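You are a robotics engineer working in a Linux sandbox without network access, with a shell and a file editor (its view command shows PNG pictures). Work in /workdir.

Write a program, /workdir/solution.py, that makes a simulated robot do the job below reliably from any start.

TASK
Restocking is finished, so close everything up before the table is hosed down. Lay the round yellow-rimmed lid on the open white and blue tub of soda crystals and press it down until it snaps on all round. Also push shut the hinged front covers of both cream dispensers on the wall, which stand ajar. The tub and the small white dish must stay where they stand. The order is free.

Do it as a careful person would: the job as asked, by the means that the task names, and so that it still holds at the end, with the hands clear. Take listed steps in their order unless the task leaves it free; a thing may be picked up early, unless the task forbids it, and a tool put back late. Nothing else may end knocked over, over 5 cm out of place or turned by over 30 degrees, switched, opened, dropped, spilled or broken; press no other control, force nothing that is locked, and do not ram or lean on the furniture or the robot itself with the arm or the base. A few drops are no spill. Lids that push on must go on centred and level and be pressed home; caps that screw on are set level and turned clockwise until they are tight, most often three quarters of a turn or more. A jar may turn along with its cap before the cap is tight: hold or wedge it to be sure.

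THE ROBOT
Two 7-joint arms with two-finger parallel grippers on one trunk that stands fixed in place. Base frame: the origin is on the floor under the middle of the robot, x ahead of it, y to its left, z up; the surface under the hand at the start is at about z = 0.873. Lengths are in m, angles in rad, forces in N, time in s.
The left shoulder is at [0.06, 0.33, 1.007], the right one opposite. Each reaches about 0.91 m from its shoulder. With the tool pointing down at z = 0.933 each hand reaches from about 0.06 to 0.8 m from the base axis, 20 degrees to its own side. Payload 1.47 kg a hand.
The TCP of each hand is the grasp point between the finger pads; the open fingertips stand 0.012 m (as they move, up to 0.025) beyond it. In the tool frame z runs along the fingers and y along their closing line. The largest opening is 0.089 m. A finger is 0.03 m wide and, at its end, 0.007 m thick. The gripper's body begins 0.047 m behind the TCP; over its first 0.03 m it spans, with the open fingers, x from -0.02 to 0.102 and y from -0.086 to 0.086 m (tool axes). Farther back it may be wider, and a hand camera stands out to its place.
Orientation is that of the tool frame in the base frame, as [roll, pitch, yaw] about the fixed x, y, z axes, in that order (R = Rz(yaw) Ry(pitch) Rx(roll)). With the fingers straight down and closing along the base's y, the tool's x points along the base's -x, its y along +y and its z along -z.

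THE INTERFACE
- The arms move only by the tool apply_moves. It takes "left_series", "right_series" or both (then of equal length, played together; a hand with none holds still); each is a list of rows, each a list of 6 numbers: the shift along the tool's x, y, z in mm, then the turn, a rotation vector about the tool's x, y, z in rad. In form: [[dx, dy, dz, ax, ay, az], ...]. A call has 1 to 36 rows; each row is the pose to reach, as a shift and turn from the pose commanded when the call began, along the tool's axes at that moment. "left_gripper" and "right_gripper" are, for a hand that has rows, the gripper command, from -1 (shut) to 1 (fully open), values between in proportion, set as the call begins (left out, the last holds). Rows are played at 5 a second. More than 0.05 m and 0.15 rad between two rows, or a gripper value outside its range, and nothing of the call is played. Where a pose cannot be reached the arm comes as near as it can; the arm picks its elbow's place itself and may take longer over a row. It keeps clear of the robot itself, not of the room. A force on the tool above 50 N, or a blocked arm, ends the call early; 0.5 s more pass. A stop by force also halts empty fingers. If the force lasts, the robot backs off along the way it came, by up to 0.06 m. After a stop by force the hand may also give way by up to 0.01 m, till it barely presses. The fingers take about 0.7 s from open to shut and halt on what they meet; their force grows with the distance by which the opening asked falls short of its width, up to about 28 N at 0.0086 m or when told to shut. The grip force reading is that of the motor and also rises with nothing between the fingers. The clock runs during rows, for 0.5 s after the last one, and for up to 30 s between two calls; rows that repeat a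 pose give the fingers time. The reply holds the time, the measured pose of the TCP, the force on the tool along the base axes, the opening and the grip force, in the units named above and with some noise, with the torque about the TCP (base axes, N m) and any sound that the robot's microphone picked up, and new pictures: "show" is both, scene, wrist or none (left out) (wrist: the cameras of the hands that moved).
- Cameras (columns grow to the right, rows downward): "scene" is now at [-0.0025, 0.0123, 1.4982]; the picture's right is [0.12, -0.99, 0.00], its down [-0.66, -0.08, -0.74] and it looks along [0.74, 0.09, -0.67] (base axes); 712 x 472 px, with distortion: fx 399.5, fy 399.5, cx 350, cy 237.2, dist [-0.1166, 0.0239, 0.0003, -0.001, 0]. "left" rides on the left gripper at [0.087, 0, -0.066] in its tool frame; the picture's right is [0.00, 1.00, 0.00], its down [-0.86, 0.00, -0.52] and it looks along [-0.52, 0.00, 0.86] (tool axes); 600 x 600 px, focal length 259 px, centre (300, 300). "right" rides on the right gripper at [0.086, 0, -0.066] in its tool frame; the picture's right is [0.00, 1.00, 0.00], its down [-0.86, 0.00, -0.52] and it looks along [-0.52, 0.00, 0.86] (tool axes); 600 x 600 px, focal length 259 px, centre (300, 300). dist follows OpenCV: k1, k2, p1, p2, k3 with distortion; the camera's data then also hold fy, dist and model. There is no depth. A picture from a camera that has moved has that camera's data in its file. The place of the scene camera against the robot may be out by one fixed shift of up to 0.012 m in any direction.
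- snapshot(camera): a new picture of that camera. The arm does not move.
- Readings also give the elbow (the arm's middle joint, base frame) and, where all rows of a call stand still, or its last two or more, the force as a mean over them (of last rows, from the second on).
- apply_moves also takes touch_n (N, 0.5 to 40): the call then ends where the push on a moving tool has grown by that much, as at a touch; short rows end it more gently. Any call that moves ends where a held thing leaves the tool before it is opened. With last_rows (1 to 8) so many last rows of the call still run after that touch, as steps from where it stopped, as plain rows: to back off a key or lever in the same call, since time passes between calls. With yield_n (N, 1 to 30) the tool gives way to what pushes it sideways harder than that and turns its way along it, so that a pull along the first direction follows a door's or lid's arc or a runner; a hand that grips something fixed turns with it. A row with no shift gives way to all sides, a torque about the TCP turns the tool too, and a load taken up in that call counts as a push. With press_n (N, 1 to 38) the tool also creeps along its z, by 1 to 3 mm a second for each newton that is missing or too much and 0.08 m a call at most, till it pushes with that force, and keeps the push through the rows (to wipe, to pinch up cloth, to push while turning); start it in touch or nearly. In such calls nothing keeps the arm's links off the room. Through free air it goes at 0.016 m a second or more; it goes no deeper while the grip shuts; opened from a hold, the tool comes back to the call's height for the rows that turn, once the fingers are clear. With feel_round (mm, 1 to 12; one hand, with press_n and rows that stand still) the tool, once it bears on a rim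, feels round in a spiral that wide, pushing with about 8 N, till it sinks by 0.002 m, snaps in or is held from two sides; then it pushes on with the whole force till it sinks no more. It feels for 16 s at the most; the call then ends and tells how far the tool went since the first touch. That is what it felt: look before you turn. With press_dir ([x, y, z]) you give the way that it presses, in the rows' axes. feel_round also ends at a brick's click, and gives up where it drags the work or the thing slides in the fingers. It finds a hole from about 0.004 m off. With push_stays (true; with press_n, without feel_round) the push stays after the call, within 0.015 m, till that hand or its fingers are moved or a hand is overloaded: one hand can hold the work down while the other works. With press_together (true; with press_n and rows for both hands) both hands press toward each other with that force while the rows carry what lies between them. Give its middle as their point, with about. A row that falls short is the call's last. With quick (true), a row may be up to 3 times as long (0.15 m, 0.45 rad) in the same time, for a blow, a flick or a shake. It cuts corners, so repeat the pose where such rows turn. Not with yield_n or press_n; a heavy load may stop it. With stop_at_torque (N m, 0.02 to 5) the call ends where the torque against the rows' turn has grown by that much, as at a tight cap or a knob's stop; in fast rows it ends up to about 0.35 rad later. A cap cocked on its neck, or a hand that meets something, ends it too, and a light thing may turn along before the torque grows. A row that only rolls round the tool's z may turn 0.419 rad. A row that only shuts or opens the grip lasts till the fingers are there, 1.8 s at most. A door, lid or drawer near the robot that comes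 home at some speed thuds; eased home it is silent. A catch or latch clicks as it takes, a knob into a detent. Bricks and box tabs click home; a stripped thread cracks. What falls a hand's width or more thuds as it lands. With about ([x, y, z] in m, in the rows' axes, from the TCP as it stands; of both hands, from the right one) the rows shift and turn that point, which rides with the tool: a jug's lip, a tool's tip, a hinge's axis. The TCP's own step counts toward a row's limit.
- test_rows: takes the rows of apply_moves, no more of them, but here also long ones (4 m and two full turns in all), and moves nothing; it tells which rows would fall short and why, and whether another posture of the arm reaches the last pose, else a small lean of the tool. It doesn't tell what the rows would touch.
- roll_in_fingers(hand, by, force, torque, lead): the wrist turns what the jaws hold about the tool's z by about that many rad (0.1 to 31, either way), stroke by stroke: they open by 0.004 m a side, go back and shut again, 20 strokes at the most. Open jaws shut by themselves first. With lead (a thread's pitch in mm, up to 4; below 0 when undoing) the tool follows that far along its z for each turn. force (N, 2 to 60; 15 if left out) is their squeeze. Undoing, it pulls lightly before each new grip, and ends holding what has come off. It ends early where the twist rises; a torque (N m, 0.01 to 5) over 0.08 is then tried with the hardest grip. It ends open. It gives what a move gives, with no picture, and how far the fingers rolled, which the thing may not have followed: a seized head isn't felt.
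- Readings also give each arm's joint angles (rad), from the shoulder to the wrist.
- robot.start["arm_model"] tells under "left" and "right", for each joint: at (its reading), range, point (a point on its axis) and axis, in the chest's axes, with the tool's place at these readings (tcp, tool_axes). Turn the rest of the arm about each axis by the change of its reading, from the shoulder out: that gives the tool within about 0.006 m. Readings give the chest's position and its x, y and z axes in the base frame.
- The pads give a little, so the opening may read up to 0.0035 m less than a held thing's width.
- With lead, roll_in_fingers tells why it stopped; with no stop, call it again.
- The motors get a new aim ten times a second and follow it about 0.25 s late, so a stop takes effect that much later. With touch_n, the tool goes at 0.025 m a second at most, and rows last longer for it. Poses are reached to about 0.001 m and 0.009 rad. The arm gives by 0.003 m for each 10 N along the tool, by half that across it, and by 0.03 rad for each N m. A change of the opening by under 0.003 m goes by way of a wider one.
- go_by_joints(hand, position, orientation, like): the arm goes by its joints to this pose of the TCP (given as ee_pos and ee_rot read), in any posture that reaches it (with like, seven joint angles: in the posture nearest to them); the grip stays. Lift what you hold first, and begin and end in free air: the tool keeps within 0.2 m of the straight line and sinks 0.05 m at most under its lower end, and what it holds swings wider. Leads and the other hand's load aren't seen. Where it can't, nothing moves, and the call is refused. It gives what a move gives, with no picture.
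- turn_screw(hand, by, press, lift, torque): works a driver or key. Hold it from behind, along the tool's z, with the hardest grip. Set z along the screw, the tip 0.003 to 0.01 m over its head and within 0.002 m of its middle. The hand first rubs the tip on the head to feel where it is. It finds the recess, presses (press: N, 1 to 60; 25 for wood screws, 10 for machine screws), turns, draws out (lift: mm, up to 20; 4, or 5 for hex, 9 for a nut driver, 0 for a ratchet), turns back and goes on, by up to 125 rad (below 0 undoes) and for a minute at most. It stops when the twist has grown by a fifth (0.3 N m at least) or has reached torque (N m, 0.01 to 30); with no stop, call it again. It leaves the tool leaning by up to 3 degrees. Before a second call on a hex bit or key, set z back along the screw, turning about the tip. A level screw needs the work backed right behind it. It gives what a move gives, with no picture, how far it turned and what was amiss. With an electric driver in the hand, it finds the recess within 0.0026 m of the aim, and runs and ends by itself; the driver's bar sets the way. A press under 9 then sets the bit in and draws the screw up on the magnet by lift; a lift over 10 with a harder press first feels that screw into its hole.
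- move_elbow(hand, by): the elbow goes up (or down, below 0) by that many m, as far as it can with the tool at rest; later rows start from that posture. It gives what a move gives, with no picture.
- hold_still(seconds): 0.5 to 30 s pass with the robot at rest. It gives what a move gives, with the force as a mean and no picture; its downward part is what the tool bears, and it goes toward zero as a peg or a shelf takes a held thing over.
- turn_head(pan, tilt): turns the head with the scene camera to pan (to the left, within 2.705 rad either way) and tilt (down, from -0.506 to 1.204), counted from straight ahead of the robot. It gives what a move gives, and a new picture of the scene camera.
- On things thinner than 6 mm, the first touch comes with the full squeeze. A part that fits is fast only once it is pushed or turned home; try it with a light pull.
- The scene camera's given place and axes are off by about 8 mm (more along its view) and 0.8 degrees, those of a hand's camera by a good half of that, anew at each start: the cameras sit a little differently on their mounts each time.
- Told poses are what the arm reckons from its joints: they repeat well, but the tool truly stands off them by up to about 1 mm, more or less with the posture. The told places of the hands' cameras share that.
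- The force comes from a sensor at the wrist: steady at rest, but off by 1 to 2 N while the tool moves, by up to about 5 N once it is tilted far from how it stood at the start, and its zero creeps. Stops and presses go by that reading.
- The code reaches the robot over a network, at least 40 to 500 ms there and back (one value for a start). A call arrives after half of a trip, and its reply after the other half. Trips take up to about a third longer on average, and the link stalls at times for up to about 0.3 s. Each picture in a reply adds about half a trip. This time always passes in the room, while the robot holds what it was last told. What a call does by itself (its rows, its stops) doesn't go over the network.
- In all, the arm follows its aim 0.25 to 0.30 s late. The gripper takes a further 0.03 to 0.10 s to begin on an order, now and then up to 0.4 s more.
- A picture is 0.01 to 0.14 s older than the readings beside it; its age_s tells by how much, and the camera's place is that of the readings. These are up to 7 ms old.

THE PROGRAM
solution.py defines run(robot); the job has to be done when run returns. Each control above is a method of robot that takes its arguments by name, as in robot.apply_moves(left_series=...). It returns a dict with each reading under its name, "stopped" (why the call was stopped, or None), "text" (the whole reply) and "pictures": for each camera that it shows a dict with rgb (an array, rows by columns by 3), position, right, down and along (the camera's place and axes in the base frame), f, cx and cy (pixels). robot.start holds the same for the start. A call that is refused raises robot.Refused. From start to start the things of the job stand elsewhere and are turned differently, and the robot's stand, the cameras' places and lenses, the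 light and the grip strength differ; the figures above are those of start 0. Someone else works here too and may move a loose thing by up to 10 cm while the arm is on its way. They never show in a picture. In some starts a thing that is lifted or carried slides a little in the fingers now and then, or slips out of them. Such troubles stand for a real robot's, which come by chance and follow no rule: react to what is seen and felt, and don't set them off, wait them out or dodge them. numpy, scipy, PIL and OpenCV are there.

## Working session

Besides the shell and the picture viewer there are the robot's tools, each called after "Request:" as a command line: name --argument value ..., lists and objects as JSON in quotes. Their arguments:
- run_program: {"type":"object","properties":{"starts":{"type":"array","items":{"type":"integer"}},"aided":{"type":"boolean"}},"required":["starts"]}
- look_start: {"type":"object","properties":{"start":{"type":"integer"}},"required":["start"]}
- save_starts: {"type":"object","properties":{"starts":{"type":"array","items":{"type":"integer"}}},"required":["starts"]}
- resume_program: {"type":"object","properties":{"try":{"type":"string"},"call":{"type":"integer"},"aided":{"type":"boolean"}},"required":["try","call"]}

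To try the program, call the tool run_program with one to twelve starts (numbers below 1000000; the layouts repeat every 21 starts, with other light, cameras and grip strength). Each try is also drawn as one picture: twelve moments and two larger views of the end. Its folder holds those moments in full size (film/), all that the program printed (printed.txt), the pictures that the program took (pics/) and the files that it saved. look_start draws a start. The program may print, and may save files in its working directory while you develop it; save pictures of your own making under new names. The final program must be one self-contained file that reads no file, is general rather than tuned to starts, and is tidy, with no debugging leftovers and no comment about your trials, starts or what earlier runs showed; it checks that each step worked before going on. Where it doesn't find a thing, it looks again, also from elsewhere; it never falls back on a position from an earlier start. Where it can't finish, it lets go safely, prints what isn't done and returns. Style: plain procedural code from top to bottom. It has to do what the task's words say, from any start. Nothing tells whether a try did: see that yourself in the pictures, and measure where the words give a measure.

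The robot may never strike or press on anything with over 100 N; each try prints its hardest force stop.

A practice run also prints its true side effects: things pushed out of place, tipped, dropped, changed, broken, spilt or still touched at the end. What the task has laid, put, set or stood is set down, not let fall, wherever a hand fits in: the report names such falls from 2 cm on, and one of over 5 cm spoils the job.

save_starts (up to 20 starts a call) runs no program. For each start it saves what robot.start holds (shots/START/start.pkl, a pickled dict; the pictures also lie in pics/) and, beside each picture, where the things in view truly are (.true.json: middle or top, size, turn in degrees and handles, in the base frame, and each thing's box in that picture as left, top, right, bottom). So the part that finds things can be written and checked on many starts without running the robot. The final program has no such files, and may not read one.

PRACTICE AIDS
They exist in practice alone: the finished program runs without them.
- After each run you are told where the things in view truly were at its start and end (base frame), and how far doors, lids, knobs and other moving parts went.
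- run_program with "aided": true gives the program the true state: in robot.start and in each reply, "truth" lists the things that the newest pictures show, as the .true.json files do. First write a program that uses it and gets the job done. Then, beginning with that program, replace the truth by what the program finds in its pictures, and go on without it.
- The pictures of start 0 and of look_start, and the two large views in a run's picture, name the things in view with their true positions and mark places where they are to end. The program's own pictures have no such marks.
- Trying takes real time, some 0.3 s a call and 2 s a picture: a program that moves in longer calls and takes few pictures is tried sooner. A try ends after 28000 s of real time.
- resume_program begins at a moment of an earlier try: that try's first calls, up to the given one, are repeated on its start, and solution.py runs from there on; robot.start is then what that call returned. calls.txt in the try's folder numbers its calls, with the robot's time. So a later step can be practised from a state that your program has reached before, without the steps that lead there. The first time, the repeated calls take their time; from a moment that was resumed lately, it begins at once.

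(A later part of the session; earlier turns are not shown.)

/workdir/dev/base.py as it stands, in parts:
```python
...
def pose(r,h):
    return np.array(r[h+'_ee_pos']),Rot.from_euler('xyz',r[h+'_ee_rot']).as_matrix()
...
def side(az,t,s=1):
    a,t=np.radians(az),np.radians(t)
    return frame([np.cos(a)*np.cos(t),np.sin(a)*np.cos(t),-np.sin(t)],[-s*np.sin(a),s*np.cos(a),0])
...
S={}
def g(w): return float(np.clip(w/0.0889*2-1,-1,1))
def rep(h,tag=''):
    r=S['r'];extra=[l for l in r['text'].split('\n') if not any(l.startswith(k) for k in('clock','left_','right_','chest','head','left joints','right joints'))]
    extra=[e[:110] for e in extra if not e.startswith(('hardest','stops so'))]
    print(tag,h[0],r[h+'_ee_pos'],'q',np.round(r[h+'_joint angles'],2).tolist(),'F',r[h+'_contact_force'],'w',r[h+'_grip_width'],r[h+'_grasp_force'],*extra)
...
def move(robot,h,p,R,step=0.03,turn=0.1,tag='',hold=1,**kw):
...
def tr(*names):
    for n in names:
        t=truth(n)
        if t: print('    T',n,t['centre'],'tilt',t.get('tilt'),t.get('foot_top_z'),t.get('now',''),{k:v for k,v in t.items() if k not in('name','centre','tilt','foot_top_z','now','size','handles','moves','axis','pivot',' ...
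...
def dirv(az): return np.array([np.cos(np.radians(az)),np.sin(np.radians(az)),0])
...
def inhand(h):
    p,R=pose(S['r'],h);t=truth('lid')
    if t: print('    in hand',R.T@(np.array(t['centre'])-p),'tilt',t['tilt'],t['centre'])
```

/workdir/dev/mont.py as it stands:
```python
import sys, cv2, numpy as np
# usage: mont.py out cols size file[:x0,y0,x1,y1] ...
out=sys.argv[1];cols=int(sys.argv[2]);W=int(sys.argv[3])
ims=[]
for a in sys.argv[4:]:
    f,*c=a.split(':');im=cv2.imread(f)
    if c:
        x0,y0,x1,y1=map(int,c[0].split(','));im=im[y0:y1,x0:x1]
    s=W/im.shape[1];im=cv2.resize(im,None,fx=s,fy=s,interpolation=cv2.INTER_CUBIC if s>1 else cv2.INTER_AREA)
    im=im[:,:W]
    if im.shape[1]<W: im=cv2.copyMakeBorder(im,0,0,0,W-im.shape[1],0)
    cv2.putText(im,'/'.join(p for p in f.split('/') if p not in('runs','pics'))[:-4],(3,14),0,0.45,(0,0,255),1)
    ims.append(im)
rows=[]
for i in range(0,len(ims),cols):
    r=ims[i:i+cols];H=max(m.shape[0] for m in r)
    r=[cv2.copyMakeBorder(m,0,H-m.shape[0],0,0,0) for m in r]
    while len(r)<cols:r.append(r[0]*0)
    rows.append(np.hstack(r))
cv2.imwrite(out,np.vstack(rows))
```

Request:
run_program --starts '[0]' --aided true

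```text
start 0: the program ran to its end; ended at 21 s after 8 calls; force stops 0; side effects: soda tub/cap is still touched; picture: runs/006_start0/film.png
truly, at the start (base frame, m): sanitiser dispenser cover middle [0.825, 0.302, 1.247], turned to 45.0 degrees (shut 0.0, open 110.0); soda crystals tub middle [0.571, 0.32, 0.927], turned 66.0 degrees; soap dispenser cover middle [0.825, 0.412, 1.247], turned to 45.0 degrees (shut 0.0, open 110.0); lid middle [0.37, 0.15, 0.914], turned -90.0 degrees
truly, at the end (base frame, m): sanitiser dispenser cover middle [0.825, 0.302, 1.247], turned to 45.0 degrees (shut 0.0, open 110.0); soda crystals tub middle [0.571, 0.32, 0.927], turned 66.0 degrees; soap dispenser cover middle [0.825, 0.412, 1.247], turned to 45.0 degrees (shut 0.0, open 110.0); lid middle [0.571, 0.32, 1.02], turned -91.0 degrees; ramekin middle [0.37, 0.15, 0.894], turned -90.0 degrees; swing spout middle [0.57, 0.783, 1.192], turned to 0.0 degrees (shut -50.0, open 50.0); hand gel bottle middle [0.903, 0.292, 1.259], turned -90.0 degrees; hand soap bottle middle [0.903, 0.402, 1.259], turned -90.0 degrees
truly, parts that move: sanitiser dispenser cover turns from 0 (shut) to 110 (open) degrees: 45 at the start, 45 to 45 on the way, 45 at the end; soap dispenser cover turns from 0 (shut) to 110 (open) degrees: 45 at the start, 45 to 45 on the way, 45 at the end; swing spout turns from -50 (shut) to 50 (open) degrees: 0 at the start, 0 to 0 on the way, 0 at the end
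 l [0.3501, 0.4503, 1.1994] q [1.07, -0.82, -0.7, 1.74, -0.55, 2.03, -2.86] F [0.2, -0.3, 0.1] w 0.0889 0.1
 r [0.3701, 0.04, 1.0216] q [1.56, -0.44, -0.87, 2.51, 1.41, 0.57, -0.53] F [2.2, -1.0, 0.7] w 0.0889 0.1
 r [0.3701, 0.0507, 0.9213] q [1.66, -0.01, -1.08, 2.52, 1.81, 0.91, -0.91] F [1.9, -0.9, 0.9] w 0.0216 0.0
 r [0.3706, 0.0797, 0.921] q [1.68, 0.08, -1.03, 2.46, 1.9, 0.94, -0.89] F [2.2, -1.0, 0.3] w 0.0216 0.0
    T lid [0.37, 0.15, 0.914] tilt 0 [0.909, 0.918]  {'yaw': -90.0}
 r [0.3704, 0.081, 0.9232] q [1.67, 0.09, -1.03, 2.46, 1.9, 0.96, -0.89] F [1.6, -0.3, 3.7] w 0.0133 27.9
    in hand [-0.0001 -0.0178  0.0682] tilt 2 [0.37, 0.151, 0.915]
 r [0.3694, 0.0798, 0.9498] q [1.61, 0.09, -1.04, 2.5, 1.99, 1.15, -0.98] F [2.4, -1.0, 1.1] w 0.0096 27.9
    in hand [ 0.0008 -0.0007  0.0723] tilt 11 [0.37, 0.151, 0.937]
 r [0.3695, 0.08, 1.0314] q [1.68, -0.17, -1.09, 2.5, 1.96, 1.09, -1.0] F [2.6, -1.9, 1.0] w 0.0096 28.3
    in hand [ 0.0004 -0.0005  0.073 ] tilt 0 [0.37, 0.153, 1.032]
 r [0.5708, 0.248, 1.0296] q [1.24, 0.88, -0.92, 1.46, 2.25, 1.33, -0.38] F [2.7, -1.3, 0.9] w 0.0091 27.8
    in hand [ 0.0001 -0.0003  0.0726] tilt 8 [0.571, 0.32, 1.02]
```

```bash
cd /workdir; P=runs/006_start0/pics; ls $P | grep png | tr '\n' ' '; F=($(ls $P/*_right.png)); G=($(ls $P/*_scene.png)); python3 dev/mont.py dev/a.png 3 500 ${F[1]} ${F[4]} ${F[5]} ${G[2]}:180,200,480,440 ${G[4]}:180,200,480,440 ${G[5]}:130,130,430,370
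```

```text
000_left.png 000_right.png 000_scene.png 005_right.png 005_scene.png 006_right.png 006_scene.png 007_right.png 007_scene.png 008_right.png 008_scene.png 009_right.png 009_scene.png 
```

View /workdir/dev/a.png

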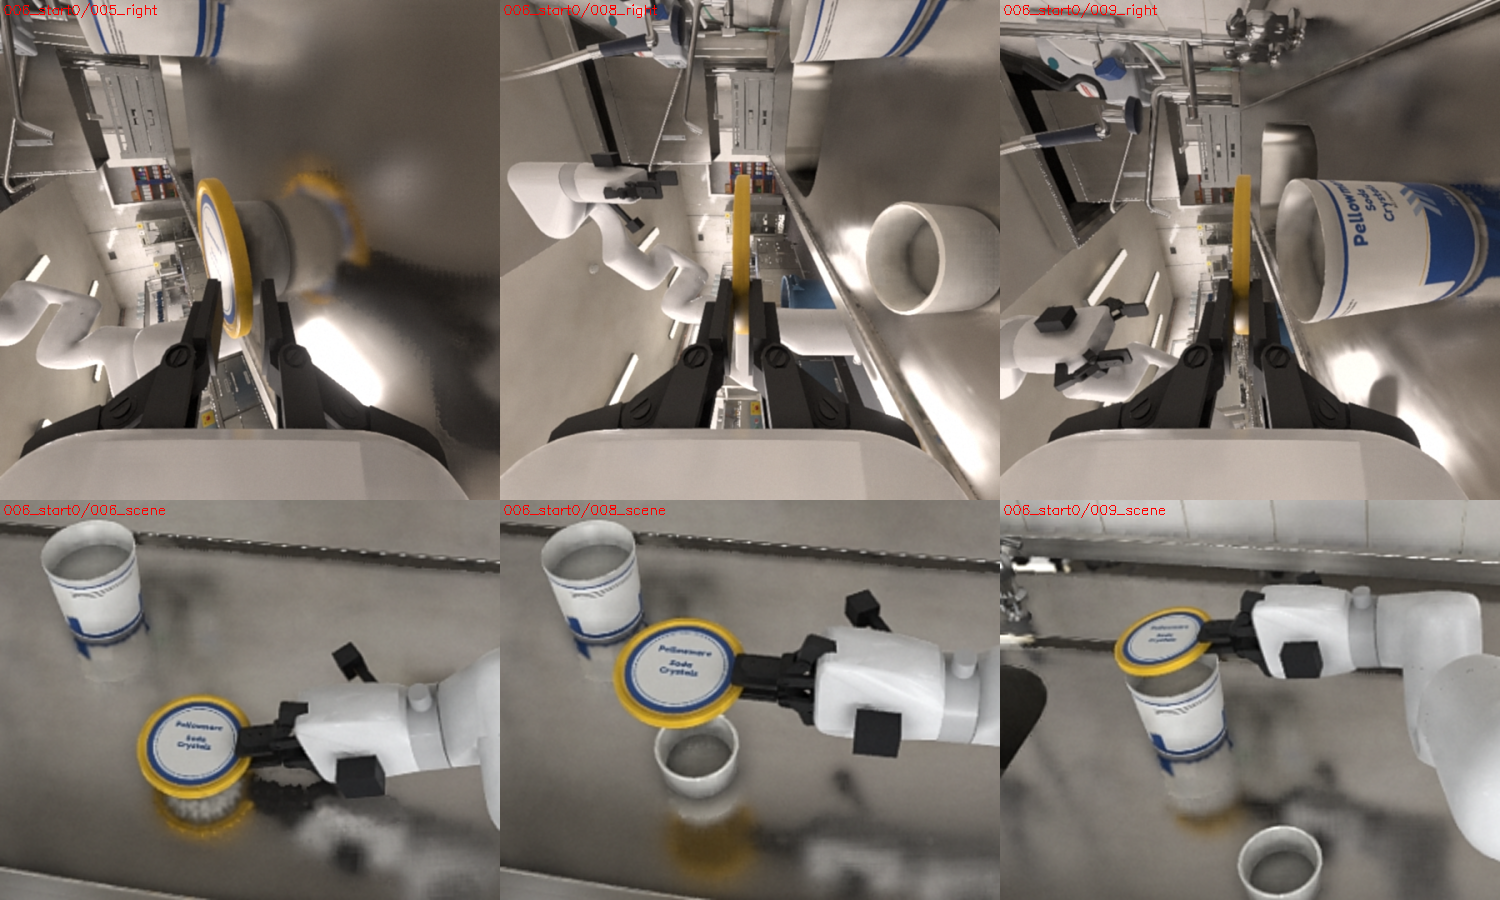

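```bash
cd /workdir; cat dev/base.py > solution.py; cat >> solution.py <<'E'
def run(robot):
    S['r']=robot.start
    tub=np.array([0.571,0.32,0.98])
    az=90;u=dirv(az);t=10
    off=np.array([0,0,0.0726])
    R=side(az,t,-1)
    zc=-0.0015+0.055*np.sin(np.radians(t))
    p=tub+up*zc-R@off+u*0.003
    move(robot,'right',p+up*0.012,R,step=0.008,show='wrist');inhand('right')
    move(robot,'right',p-up*0.006,R,step=0.001,touch_n=1.5,show='wrist',tag='down');inhand('right');print(S['r']['right_torque'])
    p,_=pose(S['r'],'right')
    move(robot,'right',p+up*0.001,R,grip=g(0.016),hold=3,show='wrist',tag='open');inhand('right');tr('soda crystals tub')
    move(robot,'right',p+up*0.001-u*0.025,R,step=0.002,show='wrist',tag='out');inhand('right');tr('lid','soda crystals tub')
    move(robot,'right',p+up*0.1-u*0.2,R,tag='away')
    move(robot,'left',tub+up*0.1,D,grip=-1,show='both');tr('lid','soda crystals tub')
    move(robot,'left',tub+up*0.04,D)
    move(robot,'left',tub+up*0.02,D,step=0.001,touch_n=2,show='scene');tr('lid','soda crystals tub')
    for f in(8,15,22,30,38):
        S['r']=robot.apply_moves(left_series=[[0]*6]*6,press_n=f,show='scene');rep('left',f'press{f}');tr('lid')
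    move(robot,'left',tub+up*0.1,D,show='both');tr('lid','soda crystals tub')
E
```

```text
(no output)
```

Request:
resume_program --try "006_start0" --call 8 --aided true

```text
start 0: the program ran to its end; ended at 51 s after 14 calls; force stops 0; side effects: none; picture: runs/007_start0/film.png
truly, at the start (base frame, m): sanitiser dispenser cover middle [0.825, 0.302, 1.247], turned to 45.0 degrees (shut 0.0, open 110.0); soda crystals tub middle [0.571, 0.32, 0.927], turned 66.0 degrees; soap dispenser cover middle [0.825, 0.412, 1.247], turned to 45.0 degrees (shut 0.0, open 110.0); lid middle [0.37, 0.15, 0.914], turned -90.0 degrees
truly, at the end (base frame, m): sanitiser dispenser cover middle [0.825, 0.302, 1.247], turned to 45.0 degrees (shut 0.0, open 110.0); soda crystals tub middle [0.572, 0.32, 0.927], turned 66.0 degrees; soap dispenser cover middle [0.825, 0.412, 1.247], turned to 45.0 degrees (shut 0.0, open 110.0); lid middle [0.572, 0.32, 0.979], turned -90.0 degrees; ramekin middle [0.37, 0.15, 0.894], turned -90.0 degrees; hand gel bottle middle [0.903, 0.292, 1.259], turned -90.0 degrees; hand soap bottle middle [0.903, 0.402, 1.259], turned -90.0 degrees; cold supply tap middle [0.803, 0.695, 0.988], turned to 0.0 degrees (shut 0.0, open 90.0)
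truly, parts that move: sanitiser dispenser cover turns from 0 (shut) to 110 (open) degrees: 45 at the start, 45 to 45 on the way, 45 at the end; soap dispenser cover turns from 0 (shut) to 110 (open) degrees: 45 at the start, 45 to 45 on the way, 45 at the end; swing spout turns from -50 (shut) to 50 (open) degrees: 0 at the start, 0 to 0 on the way, 0 at the end; cold supply tap turns from 0 (shut) to 90 (open) degrees: 0 at the start, 0 to 0 on the way, 0 at the end
.0151 0.1
    in hand [0.     0.0014 0.0724] tilt 11 [0.571, 0.323, 0.988]
    T soda crystals tub [0.571, 0.32, 0.927] tilt 0 [0.873, 0.98]  {'yaw': 66.0}
out r [0.5703, 0.2266, 1.0006] q [1.23, 0.86, -0.91, 1.53, 2.21, 1.35, -0.44] F [2.4, -1.6, 0.9] w 0.0156 0.0
    in hand [0.0004 0.0002 0.097 ] tilt 3 [0.571, 0.322, 0.983]
    T lid [0.571, 0.322, 0.983] tilt 3 [0.975, 0.99]  {'yaw': -90.0}
    T soda crystals tub [0.571, 0.32, 0.927] tilt 0 [0.873, 0.98]  {'yaw': 66.0}
away r [0.572, 0.051, 1.0996] q [1.23, 0.52, -1.15, 1.82, 1.9, 1.59, -0.43] F [2.5, -1.2, 0.7] w 0.0156 0.1
 l [0.5708, 0.3202, 1.0797] q [2.01, -0.47, -1.66, 1.55, -0.46, 1.55, -2.79] F [-0.1, 0.0, 0.3] w 0.0 19.1
    T lid [0.571, 0.322, 0.983] tilt 3 [0.975, 0.99]  {'yaw': -90.0}
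    T soda crystals tub [0.571, 0.32, 0.927] tilt 0 [0.873, 0.98]  {'yaw': 66.0}
 l [0.5705, 0.3204, 1.0205] q [1.95, -0.5, -1.65, 1.74, -0.51, 1.39, -2.76] F [-0.3, 0.0, 0.4] w 0.0 19.2
 l [0.5712, 0.3199, 1.0095] q [1.95, -0.51, -1.66, 1.76, -0.52, 1.36, -2.75] F [0.2, 0.1, 0.9] w 0.0 21.7 stopped in row 14 (left hand): the force on the tool changed by as much as was asked; the commanded pose now l
    T lid [0.571, 0.32, 0.98] tilt 0 [0.976, 0.985]  {'yaw': -90.0}
    T soda crystals tub [0.571, 0.32, 0.927] tilt 0 [0.873, 0.98]  {'yaw': 66.0}
press8 l [0.5717, 0.3197, 1.0093] q [1.96, -0.51, -1.66, 1.76, -0.53, 1.36, -2.74] F [-2.1, 1.0, 8.2] w 0.0 22.6
    T lid [0.572, 0.32, 0.98] tilt 0 [0.976, 0.985]  {'yaw': -90.0}
press15 l [0.5717, 0.3196, 1.009] q [1.95, -0.51, -1.66, 1.76, -0.53, 1.36, -2.74] F [-2.6, 1.9, 14.4] w 0.0 22.1
    T lid [0.572, 0.319, 0.98] tilt 0 [0.975, 0.985]  {'yaw': -90.0}
press22 l [0.5718, 0.3196, 1.0076] q [1.96, -0.52, -1.66, 1.76, -0.53, 1.36, -2.74] F [-7.7, 2.7, 20.6] w 0.0 22.3 heard: snap
    T lid [0.571, 0.32, 0.979] tilt 0 [0.974, 0.984]  {'yaw': -90.0}
press30 l [0.5721, 0.3194, 1.0075] q [1.96, -0.52, -1.66, 1.76, -0.53, 1.36, -2.74] F [-7.8, 4.6, 29.5] w 0.0 21.5
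    T lid [0.571, 0.32, 0.979] tilt 0 [0.974, 0.984]  {'yaw': -90.0}
press38 l [0.5723, 0.3195, 1.0079] q [1.96, -0.52, -1.66, 1.76, -0.54, 1.36, -2.74] F [-9.7, 3.9, 37.0] w 0.0 22.1
    T lid [0.572, 0.32, 0.979] tilt 0 [0.974, 0.984]  {'yaw': -90.0}
 l [0.5704, 0.3204, 1.0601] q [1.98, -0.5, -1.64, 1.61, -0.5, 1.51, -2.77] F [0.2, -0.1, 0.1] w 0.0 20.1
    T lid [0.572, 0.32, 0.979] tilt 0 [0.974, 0.984]  {'yaw': -90.0}
    T soda crystals tub [0.572, 0.32, 0.927] tilt 0 [0.873, 0.98]  {'yaw': 66.0}
```

```bash
cd /workdir; head -8 runs/007_start0/printed.txt | cut -c1-250; P=runs/007_start0/pics; ls $P | grep png | tr '\n' ' '; F=($(ls $P/*_right.png)); G=($(ls $P/*_left.png)); n=${#F[@]}; m=${#G[@]}; python3 dev/mont.py dev/a.png 3 500 ${F[n-3]}:200,160,460,420 ${F[n-2]}:200,160,460,420 ${F[n-1]}:200,160,460,420 ${G[m-2]}:170,130,430,390 ${G[m-1]}:170,130,430,390; cat runs/007_start0/calls.txt | tr '\n' ';'
```

```text
 r [0.5714, 0.2507, 1.0128] q [1.24, 0.9, -0.92, 1.44, 2.23, 1.31, -0.38] F [2.4, -1.1, 0.5] w 0.0091 28.0
    in hand [0.0006 0.0003 0.0724] tilt 10 [0.572, 0.322, 1.0]
down r [0.5709, 0.2518, 1.0006] q [1.23, 0.91, -0.9, 1.44, 2.24, 1.31, -0.39] F [2.7, -1.4, 1.4] w 0.0091 27.7 stopped in row 15 (right hand): the force on the tool changed by as much as was asked; the commanded pose now 
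    in hand [0.0002 0.0003 0.0723] tilt 10 [0.571, 0.323, 0.988]
[0.0, 0.07, 0.39]
open r [0.571, 0.252, 1.0024] q [1.23, 0.91, -0.9, 1.44, 2.23, 1.31, -0.39] F [2.4, -1.6, 3.3] w 0.0151 0.1
    in hand [0.     0.0014 0.0724] tilt 11 [0.571, 0.323, 0.988]
    T soda crystals tub [0.571, 0.32, 0.927] tilt 0 [0.873, 0.98]  {'yaw': 66.0}
012_right.png 012_scene.png 013_right.png 014_right.png 016_right.png 017_right.png 020_left.png 020_scene.png 022_scene.png 023_scene.png 024_scene.png 025_scene.png 026_scene.png 027_scene.png 028_left.png 028_scene.png 1 2.2 s apply_moves;2 5.2 s go_by_joints;3 7.4 s apply_moves;4 9.4 s apply_moves;5 10.9 s apply_moves;6 13.4 s apply_moves;7 16.1 s apply_moves;8 20.6 s apply_moves;9 22.1 s apply_moves;10 25.8 s apply_moves;11 27.2 s apply_moves;12 30.7 s apply_moves;13 33.1 s apply_moves;14 35.8 s apply_moves;15 37.1 s apply_moves;16 40.5 s apply_moves;17 42.3 s apply_moves;18 44.3 s apply_moves;19 46.1 s apply_moves;20 47.9 s apply_moves;21 49.8 s apply_moves;22 51.2 s apply_moves;
```

View /workdir/dev/a.png

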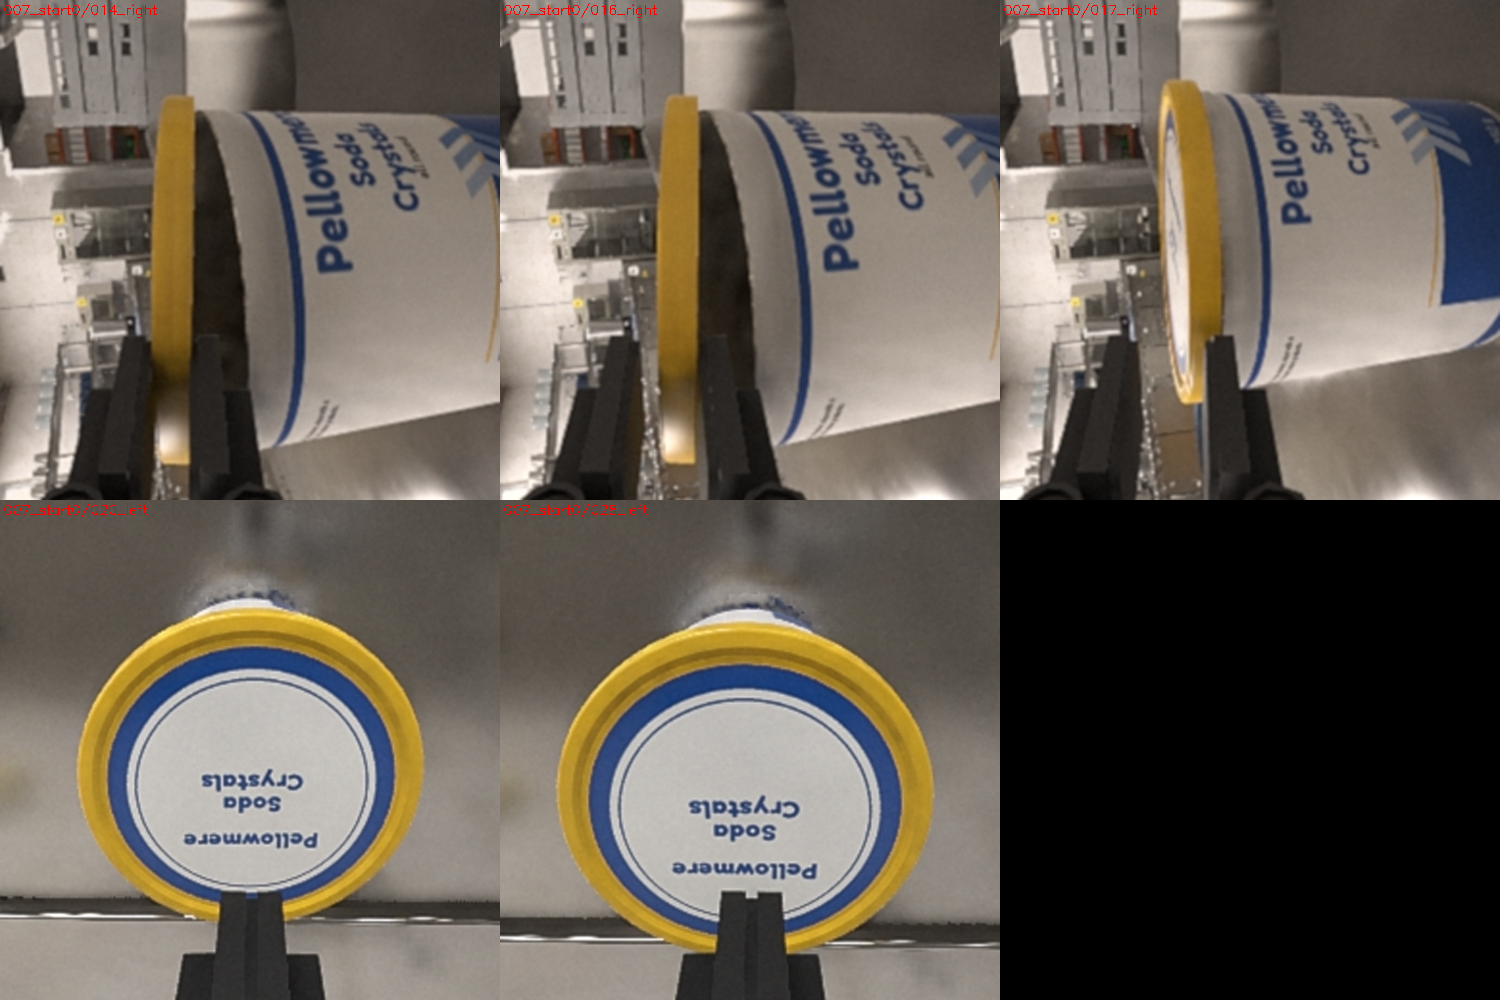

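```bash
cd /workdir; cat > dev/p_motion.py <<'E'
import numpy as np
import cv2
from scipy.spatial.transform import Rotation
from scipy.optimize import least_squares
from scipy.ndimage import map_coordinates

UP = np.array([0.0, 0.0, 1.0])
HANDS = ("left", "right")
TABLE_Z = 0.873
MAX_OPENING = 0.0889
TIP = 0.024
state = {}


def unit(v):
    return np.asarray(v, float) / np.linalg.norm(v)


def heading(degrees):
    return np.array([np.cos(np.radians(degrees)), np.sin(np.radians(degrees)), 0.0])


def frame(z, x):
    z = unit(z)
    x = unit(x - z * np.dot(x, z))
    return np.column_stack([x, np.cross(z, x), z])


def aim(azimuth, dip, roll=0.0):
    """Tool axes for fingers that point along the azimuth and dip below level; at roll 0 the camera is on top."""
    ahead, dip = heading(azimuth), np.radians(dip)
    axes = frame(ahead * np.cos(dip) - UP * np.sin(dip), ahead * np.sin(dip) + UP * np.cos(dip))
    return axes @ Rotation.from_euler("z", roll, degrees=True).as_matrix()


def tool_pose(hand):
    reading = state["reading"]
    return np.array(reading[hand + "_ee_pos"]), Rotation.from_euler("xyz", reading[hand + "_ee_rot"]).as_matrix()


def joints(hand):
    return np.array([state["reading"][hand + "_joint angles"]], float)


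def forward(hand, q):
    """Tool place and axes, and the joints' points and axes, for a batch of postures."""
    model = state["arms"][hand]
    turn, shift = np.tile(np.eye(3), (len(q), 1, 1)), np.tile(state["chest"], (len(q), 1))
    points, axes = np.zeros((len(q), 7, 3)), np.zeros((len(q), 7, 3))
    for i in range(7):
        point, axis = np.array(model["point"][i]), unit(model["axis"][i])
        points[:, i], axes[:, i] = turn @ point + shift, turn @ axis
        cross = np.cross(np.eye(3), axis)
        angle = (q[:, i] - model["at"][i])[:, None, None]
        turn = turn @ (np.eye(3) + np.sin(angle) * cross + (1 - np.cos(angle)) * (cross @ cross))
        shift = points[:, i] - turn @ point
    return turn @ np.array(model["tcp"]) + shift, turn @ np.array(model["tool_axes"]).T, points, axes


def inverse(hand, q, pose, steps):
    """Least-motion steps toward the pose; gives the postures and how far each still is from it."""
    low, high = np.array(state["arms"][hand]["range"]).T
    for step in range(steps + 1):
        place, tool, points, axes = forward(hand, q)
        twist = Rotation.from_matrix(pose[1] @ tool.transpose(0, 2, 1)).as_rotvec()
        error = np.hstack([pose[0] - place, 0.3 * twist])
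        if step == steps:
            return q, np.linalg.norm(error, axis=1)
        jacobian = np.concatenate([np.cross(axes, place[:, None] - points), 0.3 * axes], axis=2)
        gram = jacobian.transpose(0, 2, 1) @ jacobian + 1e-4 * np.eye(6)
        change = (jacobian @ np.linalg.solve(gram, error[:, :, None]))[:, :, 0]
        q = np.clip(q + change / np.maximum(1, 2 * np.abs(change).max(axis=1, keepdims=True)), low, high)


def spheres(hand, q, with_hand):
    """Balls that cover the arm, and the hand too if asked."""
    place, tool, points, axes = forward(hand, q)
    elbow, wrist, across = points[:, 3], points[:, 4], axes[:, 5]
    along = axes[:, 4] * np.sign(np.sum(axes[:, 4] * (wrist - elbow), axis=1, keepdims=True))
    balls = [(elbow, 0.08), (wrist - 0.34 * along, 0.06), (wrist - 0.26 * along, 0.05), (wrist - 0.17 * along, 0.05)]
    balls += [(wrist - back * along + side * across, 0.045) for back in (0, 0.09) for side in (-0.05, 0.05)]
    in_tool = [([0, 0, -0.24], 0.05), ([0, 0, -0.17], 0.045)]
    if with_hand:
        in_tool += [([0, 0, -0.08], 0.065), ([0.087, 0, -0.066], 0.025), ([0, 0, 0], 0.03)]
    balls += [(place + tool @ np.array(centre, float), radius) for centre, radius in in_tool]
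    return np.stack([centre for centre, _ in balls], axis=1), np.array([radius for _, radius in balls])


def clearance(hand, q, with_hand):
    """Least gap between the arm in each posture and the known room or the other arm."""
    centres, radii = spheres(hand, q, with_hand)
    gaps = []
    for low, high in state["boxes"].values():
        beyond = np.maximum(np.array(low) - centres, centres - np.array(high))
        distance = np.linalg.norm(np.maximum(beyond, 0), axis=2) + np.minimum(beyond.max(axis=2), 0)
        gaps.append((distance - radii).min(axis=1))
    other = HANDS[hand == "left"]
    other_centres, other_radii = spheres(other, joints(other), True)
    apart = np.linalg.norm(centres[:, :, None] - other_centres[0], axis=3) - radii[:, None] - other_radii
    return np.min(gaps + [apart.min(axis=(1, 2))], axis=0)


def between(start, end, step, turn):
    """Poses along the straight line from start to end, the end included."""
    twist = Rotation.from_matrix(start[1].T @ end[1]).as_rotvec()
    count = int(max(1, np.ceil(np.linalg.norm(end[0] - start[0]) / step), np.ceil(np.linalg.norm(twist) / turn)))
    return [(start[0] + (end[0] - start[0]) * k / count, start[1] @ Rotation.from_rotvec(twist * k / count).as_matrix())
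            for k in range(1, count + 1)]


def rehearse(hand, q, poses, with_hand=False):
    """Follows straight lines through the poses from each posture; gives the end postures and a rating, good if above 0."""
    low, high = np.array(state["arms"][hand]["range"]).T
    rating = np.full(len(q), 1.0)
    for start, end in zip(poses, poses[1:]):
        for pose in between(start, end, 0.02, 0.07):
            before = q
            q, miss = inverse(hand, q, pose, 3)
            room = (clearance(hand, q, with_hand) - 0.02) / 0.06
            travel = (np.minimum(q - low, high - q).min(axis=1) - 0.1) / 0.4
            smooth = (0.45 - np.abs(q - before).max(axis=1)) / 0.25
            rating = np.min([rating, room, travel, smooth, np.where(miss < 0.001, 1, -1)], axis=0)
    return q, rating


def postures(hand, poses):
    """Postures for the first pose from which the rest can be followed, with their ratings, best first."""
    seeds = np.random.default_rng(0).uniform([-1, -0.8, -1, 0.8, -2.8, 0.2, -2.8], [1.8, 1, 1, 2.6, 2.8, 2, 2.8], (60, 7))
    q, miss = inverse(hand, np.vstack([joints(hand), seeds]), poses[0], 25)
    q = q[(miss < 0.001) & (np.abs(q[:, 2]) < 1.7)]
    if len(q) == 0:
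        return []
    _, rating = rehearse(hand, q, [poses[0]] + poses)
    liking = rating + 2 * forward(hand, q)[2][:, 3, 2] - 0.04 * np.abs(q - joints(hand)).sum(axis=1)
    return [(q[i], rating[i]) for i in np.argsort(-liking) if rating[i] > 0]


def call(robot, name, **arguments):
    state["reading"] = getattr(robot, name)(**arguments)
    log(name, arguments)  # DEV
    return state["reading"]


def slide(robot, hand, poses, step=0.025, turn=0.09, opening=None, rest=1, **options):
    """Moves the tool along straight lines through the poses; ends early if a call is stopped."""
    path = []
    for end in poses:
        path += between(path[-1] if path else tool_pose(hand), end, step, turn)
    path += [path[-1]] * rest
    if opening is not None:
        options[hand + "_gripper"] = float(np.clip(2 * opening / MAX_OPENING - 1, -1, 1))
    for first in range(0, len(path), 36):
        place, tool = tool_pose(hand)
        rows = [[*(1000 * tool.T @ (p - place)), *Rotation.from_matrix(tool.T @ axes).as_rotvec()]
                for p, axes in path[first:first + 36]]
        reading = call(robot, "apply_moves", **{hand + "_series": np.array(rows).tolist()}, **options)
        if reading["stopped"]:
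            break
    return reading


def swing(robot, hand, q, pose):
    """Goes by the joints to the posture if the way there is clear."""
    now = joints(hand)
    gaps = clearance(hand, now + np.linspace(0, 1, 30)[:, None] * (q - now), True)
    if gaps.min() < min(0.04, gaps[0] - 0.002, gaps[-1] - 0.002):
        return False
    try:
        call(robot, "go_by_joints", hand=hand, position=pose[0].tolist(), like=q.tolist(),
             orientation=Rotation.from_matrix(pose[1]).as_euler("xyz").tolist())
    except robot.Refused as e:
        print("refused", e)  # DEV
        return False
    return np.linalg.norm(tool_pose(hand)[0] - pose[0]) < 0.01


def rest_pose(hand):
    side = 1 if hand == "left" else -1
    return np.array([0.27, 0.42 * side, 1.22]), aim(20 * side, 90, 90 * side)


def reach(robot, hand, poses, detour=True):
    """Brings the tool to the first pose, in a posture from which the others can be followed."""
    q, way = rehearse(hand, joints(hand), [tool_pose(hand), poses[0]], True)
    straight = min(way[0], rehearse(hand, q, poses)[1][0])
    options = [] if straight > 0.8 else postures(hand, poses)
    for q, rating in options[:12]:
        if (straight <= 0 or rating > straight + 0.3) and swing(robot, hand, q, poses[0]):
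            return True
    if straight > 0:
        return not slide(robot, hand, poses[:1])["stopped"]
    if options and detour:
        return reach(robot, hand, [rest_pose(hand)], False) and reach(robot, hand, poses, False)
    return False


def block(name, low, high):
    state["boxes"][name] = (np.array(low, float), np.array(high, float))


def begin(robot):
    state.clear()
    state.update(reading=robot.start, arms=robot.start["arm_model"], boxes={},
                 chest=np.array(robot.start["chest position"]))
    block("table", [0.15, -2, 0], [2, 2, TABLE_Z])
    block("trunk", [-0.3, -0.09, 0], [0.05, 0.09, 1.7])
    block("unseen", [0.5, -2, 0], [2, 2, 2])


def log(name, arguments):  # DEV
    r = state["reading"]  # DEV
    h = arguments.get("hand") or ("left" if "left_series" in arguments else "right")  # DEV
    if h + "_ee_pos" not in r: return  # DEV
    extra = [l[:130] for l in r["text"].split("\n") if not l.startswith(("clock", "left_", "right_", "chest", "head", "left joints", "right joints", "hardest", "stops so"))]  # DEV
    print("  .", r["clock"], name[:5], h[0], r[h + "_ee_pos"], np.round(r[h + "_joint angles"], 2).tolist(), "F", r[h + "_contact_force"], "w", r[h + "_grip_width"], *extra)  # DEV
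E
cat > dev/p_aid.py <<'E'
np.set_printoptions(precision=4,suppress=True)
known={}
def truth(name):
    for t in state['reading'].get('truth',[]): known[t['name']]=t
    return known.get(name)
def tr(*names):
    for n in names:
        t=truth(n)
        if t: print('T',n,t['centre'],t.get('tilt',''),t.get('now',''))
def cover_poses(pivot,az,dip,roll,z,r=0.06):
    R=aim(az,dip,roll);out=[]
    for a,o in[(45,0.05),(45,0.015),(30,0.01),(15,0.007),(5,0.005),(0,-0.003)]:
        al=heading(-90-a);n=heading(180-a)
        tip=np.array([pivot[0],pivot[1],z])+al*r+n*o
        out.append((tip-R[:,2]*TIP,R))
    return out
def room(lid,tub,piv):
    del state['boxes']['unseen']
    block('wall',[piv[0]+0.09,-2,0],[2,2,3])
    block('disp',[piv[0]-0.07,piv[1]-0.2,1.15],[2,piv[1],1.47])
    block('left',[0.48,piv[1]+0.25,0],[2,2,3])
    block('tub',tub-[0.055,0.055,0.2],tub+[0.055,0.055,0])
    block('lid',lid-[0.06,0.06,0.2],lid+[0.06,0.06,0.005])
E
cat dev/p_motion.py dev/p_aid.py > solution.py; cat >> solution.py <<'E'
def run(robot):
    begin(robot)
    for h in HANDS: print('rest',reach(robot,h,[rest_pose(h)]))
    pv=[np.array(truth(n+' dispenser cover')['pivot']) for n in('soap','sanitiser')]
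    tub=np.array(truth('soda crystals tub')['centre']);tub[2]=0.98
    lid=np.array([pv[0][0]-0.488,pv[0][1]-0.296,0.914])
    room(lid,tub,pv[0])
    y=pv[0][1]-0.1
    call(robot,'turn_head',pan=float(np.arctan2(y,0.85)),tilt=0.35)
    h='left' if y>0 else 'right';sh=np.array([0.06,0.33 if y>0 else -0.33,1.007])
    R=aim(0,0,0)
    for d in(0.2,0.12):
        print('look',reach(robot,h,[(np.array([pv[0][0]-d,y-0.05,1.25]),aim(0,-15,0))]))
        slide(robot,h,[tool_pose(h)],opening=0.09,show='wrist',rest=2)
    for name,p in zip(('soap','sanitiser'),pv):
        az=np.degrees(np.arctan2(p[1]-0.06-sh[1],p[0]-sh[0]))
        for z,dip,roll in[(1.25,0,0),(1.25,-15,0),(1.24,-25,0),(1.2,-25,0)]:
            P=cover_poses(p,az,dip,roll,z)
            o=postures(h,P);print(z,dip,roll,len(o),o[:1])
            if o:break
        slide(robot,h,[tool_pose(h)],opening=0)
        print('reach',reach(robot,h,P))
        for k,pp in enumerate(P[1:]):
            r=slide(robot,h,[pp],step=0.003,touch_n=12);tr(name+' dispenser cover')
        slide(robot,h,[(pp[0]-[0.1,0,0],pp[1])],show='both');tr(name+' dispenser cover')
    slide(robot,h,[(np.array([pv[0][0]-0.15,y,1.25]),aim(0,-15,0))],opening=0.09,show='both')
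    print('rest',reach(robot,h,[rest_pose(h)]))
    call(robot,'turn_head',pan=float(np.arctan2(y,0.85)),tilt=0.35)
E
```

```text
(no output)
```

Request:
run_program --starts '[0,20]' --aided true

```text
start 0: the program ran to its end; ended at 65 s after 26 calls; force stops 0; side effects: none; picture: runs/008_start0/film.png
truly, at the start (base frame, m): sanitiser dispenser cover middle [0.825, 0.302, 1.247], turned to 45.0 degrees (shut 0.0, open 110.0); soda crystals tub middle [0.571, 0.32, 0.927], turned 66.0 degrees; soap dispenser cover middle [0.825, 0.412, 1.247], turned to 45.0 degrees (shut 0.0, open 110.0); lid middle [0.37, 0.15, 0.914], turned -90.0 degrees
truly, at the end (base frame, m): sanitiser dispenser cover middle [0.859, 0.288, 1.247], turned to -0.0 degrees (shut 0.0, open 110.0); soda crystals tub middle [0.571, 0.32, 0.927], turned 66.0 degrees; soap dispenser cover middle [0.859, 0.398, 1.247], turned to -0.0 degrees (shut 0.0, open 110.0)
truly, parts that move: sanitiser dispenser cover turns from 0 (shut) to 110 (open) degrees: 45 at the start, -0 to 45 on the way, -0 at the end; soap dispenser cover turns from 0 (shut) to 110 (open) degrees: 45 at the start, -0 to 45 on the way, -0 at the end; sanitiser dispenser lever turns from 0 (shut) to 14 (open) degrees: -0 at the start, -0 to -0 on the way, -0 at the end; soap dispenser lever turns from 0 (shut) to 14 (open) degrees: -0 at the start, -0 to -0 on the way, -0 at the end; spray trigger turns from 0 (shut) to 22 (open) degrees: -0 at the start, -0 to -0 on the way, -0 at the end; cold supply tap turns from 0 (shut) to 90 (open) degrees: 0 at the start, 0 to 0 on the way, 0 at the end; spout tap turns from 0 (shut) to 90 (open) degrees: 0 at the start, 0 to 0 on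 the way, 0 at the end; swing spout turns from -50 (shut) to 50 (open) degrees: 0 at the start, 0 to 0 on the way, 0 at the end
9, 1.2508] [2.1, -0.81, -1.75, 1.4, -2.4, 0.36, 1.61] F [0.0, -2.8, 3.6] w 0.0
T soap dispenser cover [0.842, 0.401, 1.247]  20.3
  . 37.7 apply l [0.8237, 0.3849, 1.2491] [2.17, -0.82, -1.8, 1.34, -2.37, 0.35, 1.58] F [0.1, -2.7, 3.8] w 0.0
T soap dispenser cover [0.851, 0.399, 1.247]  9.1
  . 39.5 apply l [0.8337, 0.3843, 1.2511] [2.22, -0.85, -1.82, 1.28, -2.35, 0.33, 1.53] F [-9.2, -2.4, 3.2] w 0.0 heard: thud
T soap dispenser cover [0.859, 0.398, 1.247]  -0.0
  . 41.1 apply l [0.7408, 0.3838, 1.2492] [1.75, -0.66, -1.54, 1.72, -2.48, 0.38, 1.83] F [-0.2, -2.6, 3.8] w 0.0
T soap dispenser cover [0.859, 0.398, 1.247]  -0.0
1.25 0 0 22 [(array([ 1.9238, -0.6429, -1.6538,  1.6069, -2.5235,  0.253 ,  1.8903]), np.float64(0.9259615680153405))]
  . 42.2 apply l [0.7408, 0.3839, 1.2491] [1.75, -0.66, -1.54, 1.72, -2.48, 0.38, 1.83] F [-0.2, -2.9, 3.9] w 0.0
  . 44.1 go_by l [0.7562, 0.3312, 1.25] [1.91, -0.71, -1.6, 1.63, -2.49, 0.3, 1.79] F [-0.3, -2.3, 3.1] w 0.0
reach True
  . 48.1 apply l [0.781, 0.3046, 1.2503] [2.07, -0.74, -1.68, 1.54, -2.44, 0.32, 1.72] F [0.2, -2.6, 3.1] w 0.0
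T sanitiser dispenser cover [0.825, 0.302, 1.247]  45.0
  . 50.3 apply l [0.7958, 0.2906, 1.2497] [2.16, -0.76, -1.72, 1.48, -2.42, 0.36, 1.68] F [-0.2, -2.9, 3.3] w 0.0
T sanitiser dispenser cover [0.83, 0.298, 1.247]  37.7
  . 52.4 apply l [0.8117, 0.2818, 1.2495] [2.25, -0.78, -1.78, 1.4, -2.39, 0.35, 1.63] F [-0.1, -2.4, 3.3] w 0.0
T sanitiser dispenser cover [0.842, 0.291, 1.247]  20.9
  . 54.2 apply l [0.8234, 0.2781, 1.2502] [2.31, -0.81, -1.8, 1.34, -2.37, 0.34, 1.58] F [-0.1, -2.4, 3.5] w 0.0
T sanitiser dispenser cover [0.851, 0.289, 1.247]  9.6
  . 56.2 apply l [0.8335, 0.2781, 1.2506] [2.35, -0.84, -1.82, 1.29, -2.35, 0.34, 1.54] F [-1.2, -2.4, 3.3] w 0.0 heard: thud stopped in row 6 (left hand): the force on the tool changed by as much as was asked; the commanded pose now lies on the row's line
T sanitiser dispenser cover [0.859, 0.288, 1.247]  -0.0
  . 57.9 apply l [0.7375, 0.2779, 1.2496] [1.89, -0.65, -1.52, 1.74, -2.46, 0.4, 1.83] F [0.2, -2.3, 3.4] w 0.0
T sanitiser dispenser cover [0.859, 0.288, 1.247]  -0.0
  . 59.5 apply l [0.7078, 0.346, 1.2504] [1.68, -0.9, -1.34, 1.96, -3.0, 0.64, 2.08] F [0.0, -2.8, 4.1] w 0.0889
  . 64.1 go_by l [0.2697, 0.4197, 1.2203] [0.55, -0.79, -0.39, 1.84, -0.31, 2.04, -1.1] F [0.1, -0.1, 0.0] w 0.0889
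rest True
  . 65.2 turn_ r [0.27, -0.4198, 1.2198] [-0.26, -0.66, -0.07, 1.86, -0.04, 1.94, -1.56] F [-0.1, 0.2, -0.2] w 0.0889

start 20: the program ran to its end; ended at 65 s after 26 calls; force stops 0; side effects: none; picture: runs/008_start20/film.png
truly, at the start (base frame, m): sanitiser dispenser cover middle [0.875, -0.148, 1.247], turned to 45.0 degrees (shut 0.0, open 110.0); soda crystals tub middle [0.454, -0.114, 0.927], turned -128.0 degrees; soap dispenser cover middle [0.875, -0.038, 1.247], turned to 45.0 degrees (shut 0.0, open 110.0); swing spout middle [0.62, 0.333, 1.192], turned to 0.0 degrees (shut -50.0, open 50.0); lid middle [0.42, -0.3, 0.914], turned -90.0 degrees
truly, at the end (base frame, m): sanitiser dispenser cover middle [0.909, -0.162, 1.247], turned to -0.0 degrees (shut 0.0, open 110.0); soda crystals tub middle [0.454, -0.114, 0.927], turned -128.0 degrees; soap dispenser cover middle [0.909, -0.052, 1.247], turned to -0.0 degrees (shut 0.0, open 110.0); lid middle [0.42, -0.3, 0.914], turned -90.0 degrees; swing spout middle [0.62, 0.333, 1.192], turned to 0.0 degrees (shut -50.0, open 50.0); ramekin middle [0.42, -0.3, 0.894], turned -90.0 degrees
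truly, parts that move: sanitiser dispenser cover turns from 0 (shut) to 110 (open) degrees: 45 at the start, -0 to 45 on the way, -0 at the end; soap dispenser cover turns from 0 (shut) to 110 (open) degrees: 45 at the start, -0 to 45 on the way, -0 at the end; swing spout turns from -50 (shut) to 50 (open) degrees: 0 at the start, 0 to 0 on the way, 0 at the end; sanitiser dispenser lever turns from 0 (shut) to 14 (open) degrees: -0 at the start, -0 to -0 on the way, -0 at the end; soap dispenser lever turns from 0 (shut) to 14 (open) degrees: -0 at the start, -0 to -0 on the way, -0 at the end; spray trigger turns from 0 (shut) to 22 (open) degrees: -0 at the start, -0 to -0 on the way, -0 at the end; cold supply tap turns from 0 (shut) to 90 (open) degrees: 0 at the start, 0 to 0 on the way, 0 at the end; spout tap turns from 0 (shut) to 90 (open) degrees: 0 at the start, 0 to 0 on the way, 0 at the end
.6 apply r [0.8748, -0.0704, 1.2498] [0.35, 0.87, -0.01, 0.86, 0.23, -0.17, -0.22] F [0.3, 0.1, 0.4] w 0.0
T soap dispenser cover [0.902, -0.051, 1.247]  7.7
  . 37.6 apply r [0.8836, -0.0709, 1.2508] [0.35, 0.95, -0.04, 0.73, 0.23, -0.11, -0.2] F [-3.2, -0.6, -0.2] w 0.0 heard: thud stopped in row 6 (right hand): the force on the tool changed by as much as was asked; the commanded pose now lies on the row's lin
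T soap dispenser cover [0.909, -0.052, 1.247]  -0.0
  . 39.3 apply r [0.7888, -0.0709, 1.2495] [0.37, 0.49, 0.04, 1.49, 0.26, -0.42, -0.26] F [0.1, 0.4, 0.3] w 0.0
T soap dispenser cover [0.909, -0.052, 1.247]  -0.0
1.25 0 0 25 [(array([ 0.4184,  0.5003, -0.0928,  1.4704,  0.3887, -0.4193, -0.3128]), np.float64(0.8818352366417983))]
  . 40.6 apply r [0.7888, -0.0709, 1.2496] [0.37, 0.49, 0.04, 1.49, 0.26, -0.42, -0.26] F [0.0, 0.3, 0.5] w 0.0
  . 41.8 go_by r [0.8069, -0.1256, 1.2495] [0.41, 0.5, -0.08, 1.47, 0.37, -0.42, -0.3] F [0.0, -0.1, 0.4] w 0.0
reach True
  . 45.0 apply r [0.8309, -0.1499, 1.2502] [0.29, 0.56, -0.0, 1.38, 0.27, -0.38, -0.25] F [0.1, 0.2, 0.5] w 0.0
T sanitiser dispenser cover [0.875, -0.148, 1.247]  45.0
  . 47.6 apply r [0.8458, -0.1656, 1.25] [0.23, 0.6, 0.03, 1.32, 0.23, -0.36, -0.23] F [0.2, 0.1, 0.5] w 0.0
T sanitiser dispenser cover [0.881, -0.153, 1.247]  35.2
  . 49.9 apply r [0.8617, -0.1744, 1.2501] [0.18, 0.66, 0.08, 1.23, 0.18, -0.32, -0.22] F [0.0, 0.2, 0.6] w 0.0
T sanitiser dispenser cover [0.893, -0.159, 1.247]  19.5
  . 51.8 apply r [0.8744, -0.1776, 1.2505] [0.17, 0.72, 0.08, 1.13, 0.16, -0.28, -0.22] F [-0.2, -0.1, 0.4] w 0.0
T sanitiser dispenser cover [0.902, -0.161, 1.247]  7.6
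  . 53.8 apply r [0.8835, -0.1784, 1.2493] [0.17, 0.76, 0.08, 1.06, 0.16, -0.25, -0.21] F [-2.9, -0.2, -0.3] w 0.0 heard: thud stopped in row 6 (right hand): the force on the tool changed by as much as was asked; the commanded pose now lies on the row's lin
T sanitiser dispenser cover [0.909, -0.162, 1.247]  -0.0
  . 55.5 apply r [0.788, -0.1783, 1.2497] [0.14, 0.38, 0.13, 1.66, 0.17, -0.48, -0.2] F [0.1, 0.2, 0.3] w 0.0
T sanitiser dispenser cover [0.909, -0.162, 1.247]  -0.0
  . 57.4 apply r [0.7581, -0.1032, 1.2499] [0.55, 0.6, -0.05, 1.48, 0.65, -0.89, -0.56] F [0.2, 0.1, 0.7] w 0.0889
  . 63.4 apply r [0.2692, -0.4199, 1.2197] [0.3, -0.74, -0.31, 1.86, -0.23, 1.99, -1.24] F [0.0, 0.0, 0.3] w 0.0889
rest True
  . 64.5 turn_ r [0.2697, -0.4198, 1.2196] [0.3, -0.74, -0.31, 1.86, -0.23, 1.99, -1.24] F [-0.1, 0.1, 0.1] w 0.0889
```

```bash
cd /workdir; P=runs/008_start0/pics; Q=runs/008_start20/pics; ls $P $Q | grep png | tr '\n' ' '; F=($(ls $P/*_left.png)); G=($(ls $Q/*_right.png)); S=($(ls $P/*_scene.png)); python3 dev/mont.py dev/a.png 3 560 ${F[1]}:100,50,500,450 ${F[2]}:50,0,550,500 ${F[5]}:50,0,550,500 ${G[1]}:100,50,500,450 ${S[1]}:270,100,440,270 ${S[-1]}:270,100,440,270
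```

```text
000_left.png 000_right.png 000_scene.png 004_scene.png 006_left.png 010_left.png 021_left.png 021_scene.png 031_left.png 031_scene.png 032_left.png 032_scene.png 034_scene.png 000_left.png 000_right.png 000_scene.png 005_scene.png 008_right.png 010_right.png 021_right.png 021_scene.png 031_right.png 031_scene.png 032_right.png 032_scene.png 035_scene.png 
```

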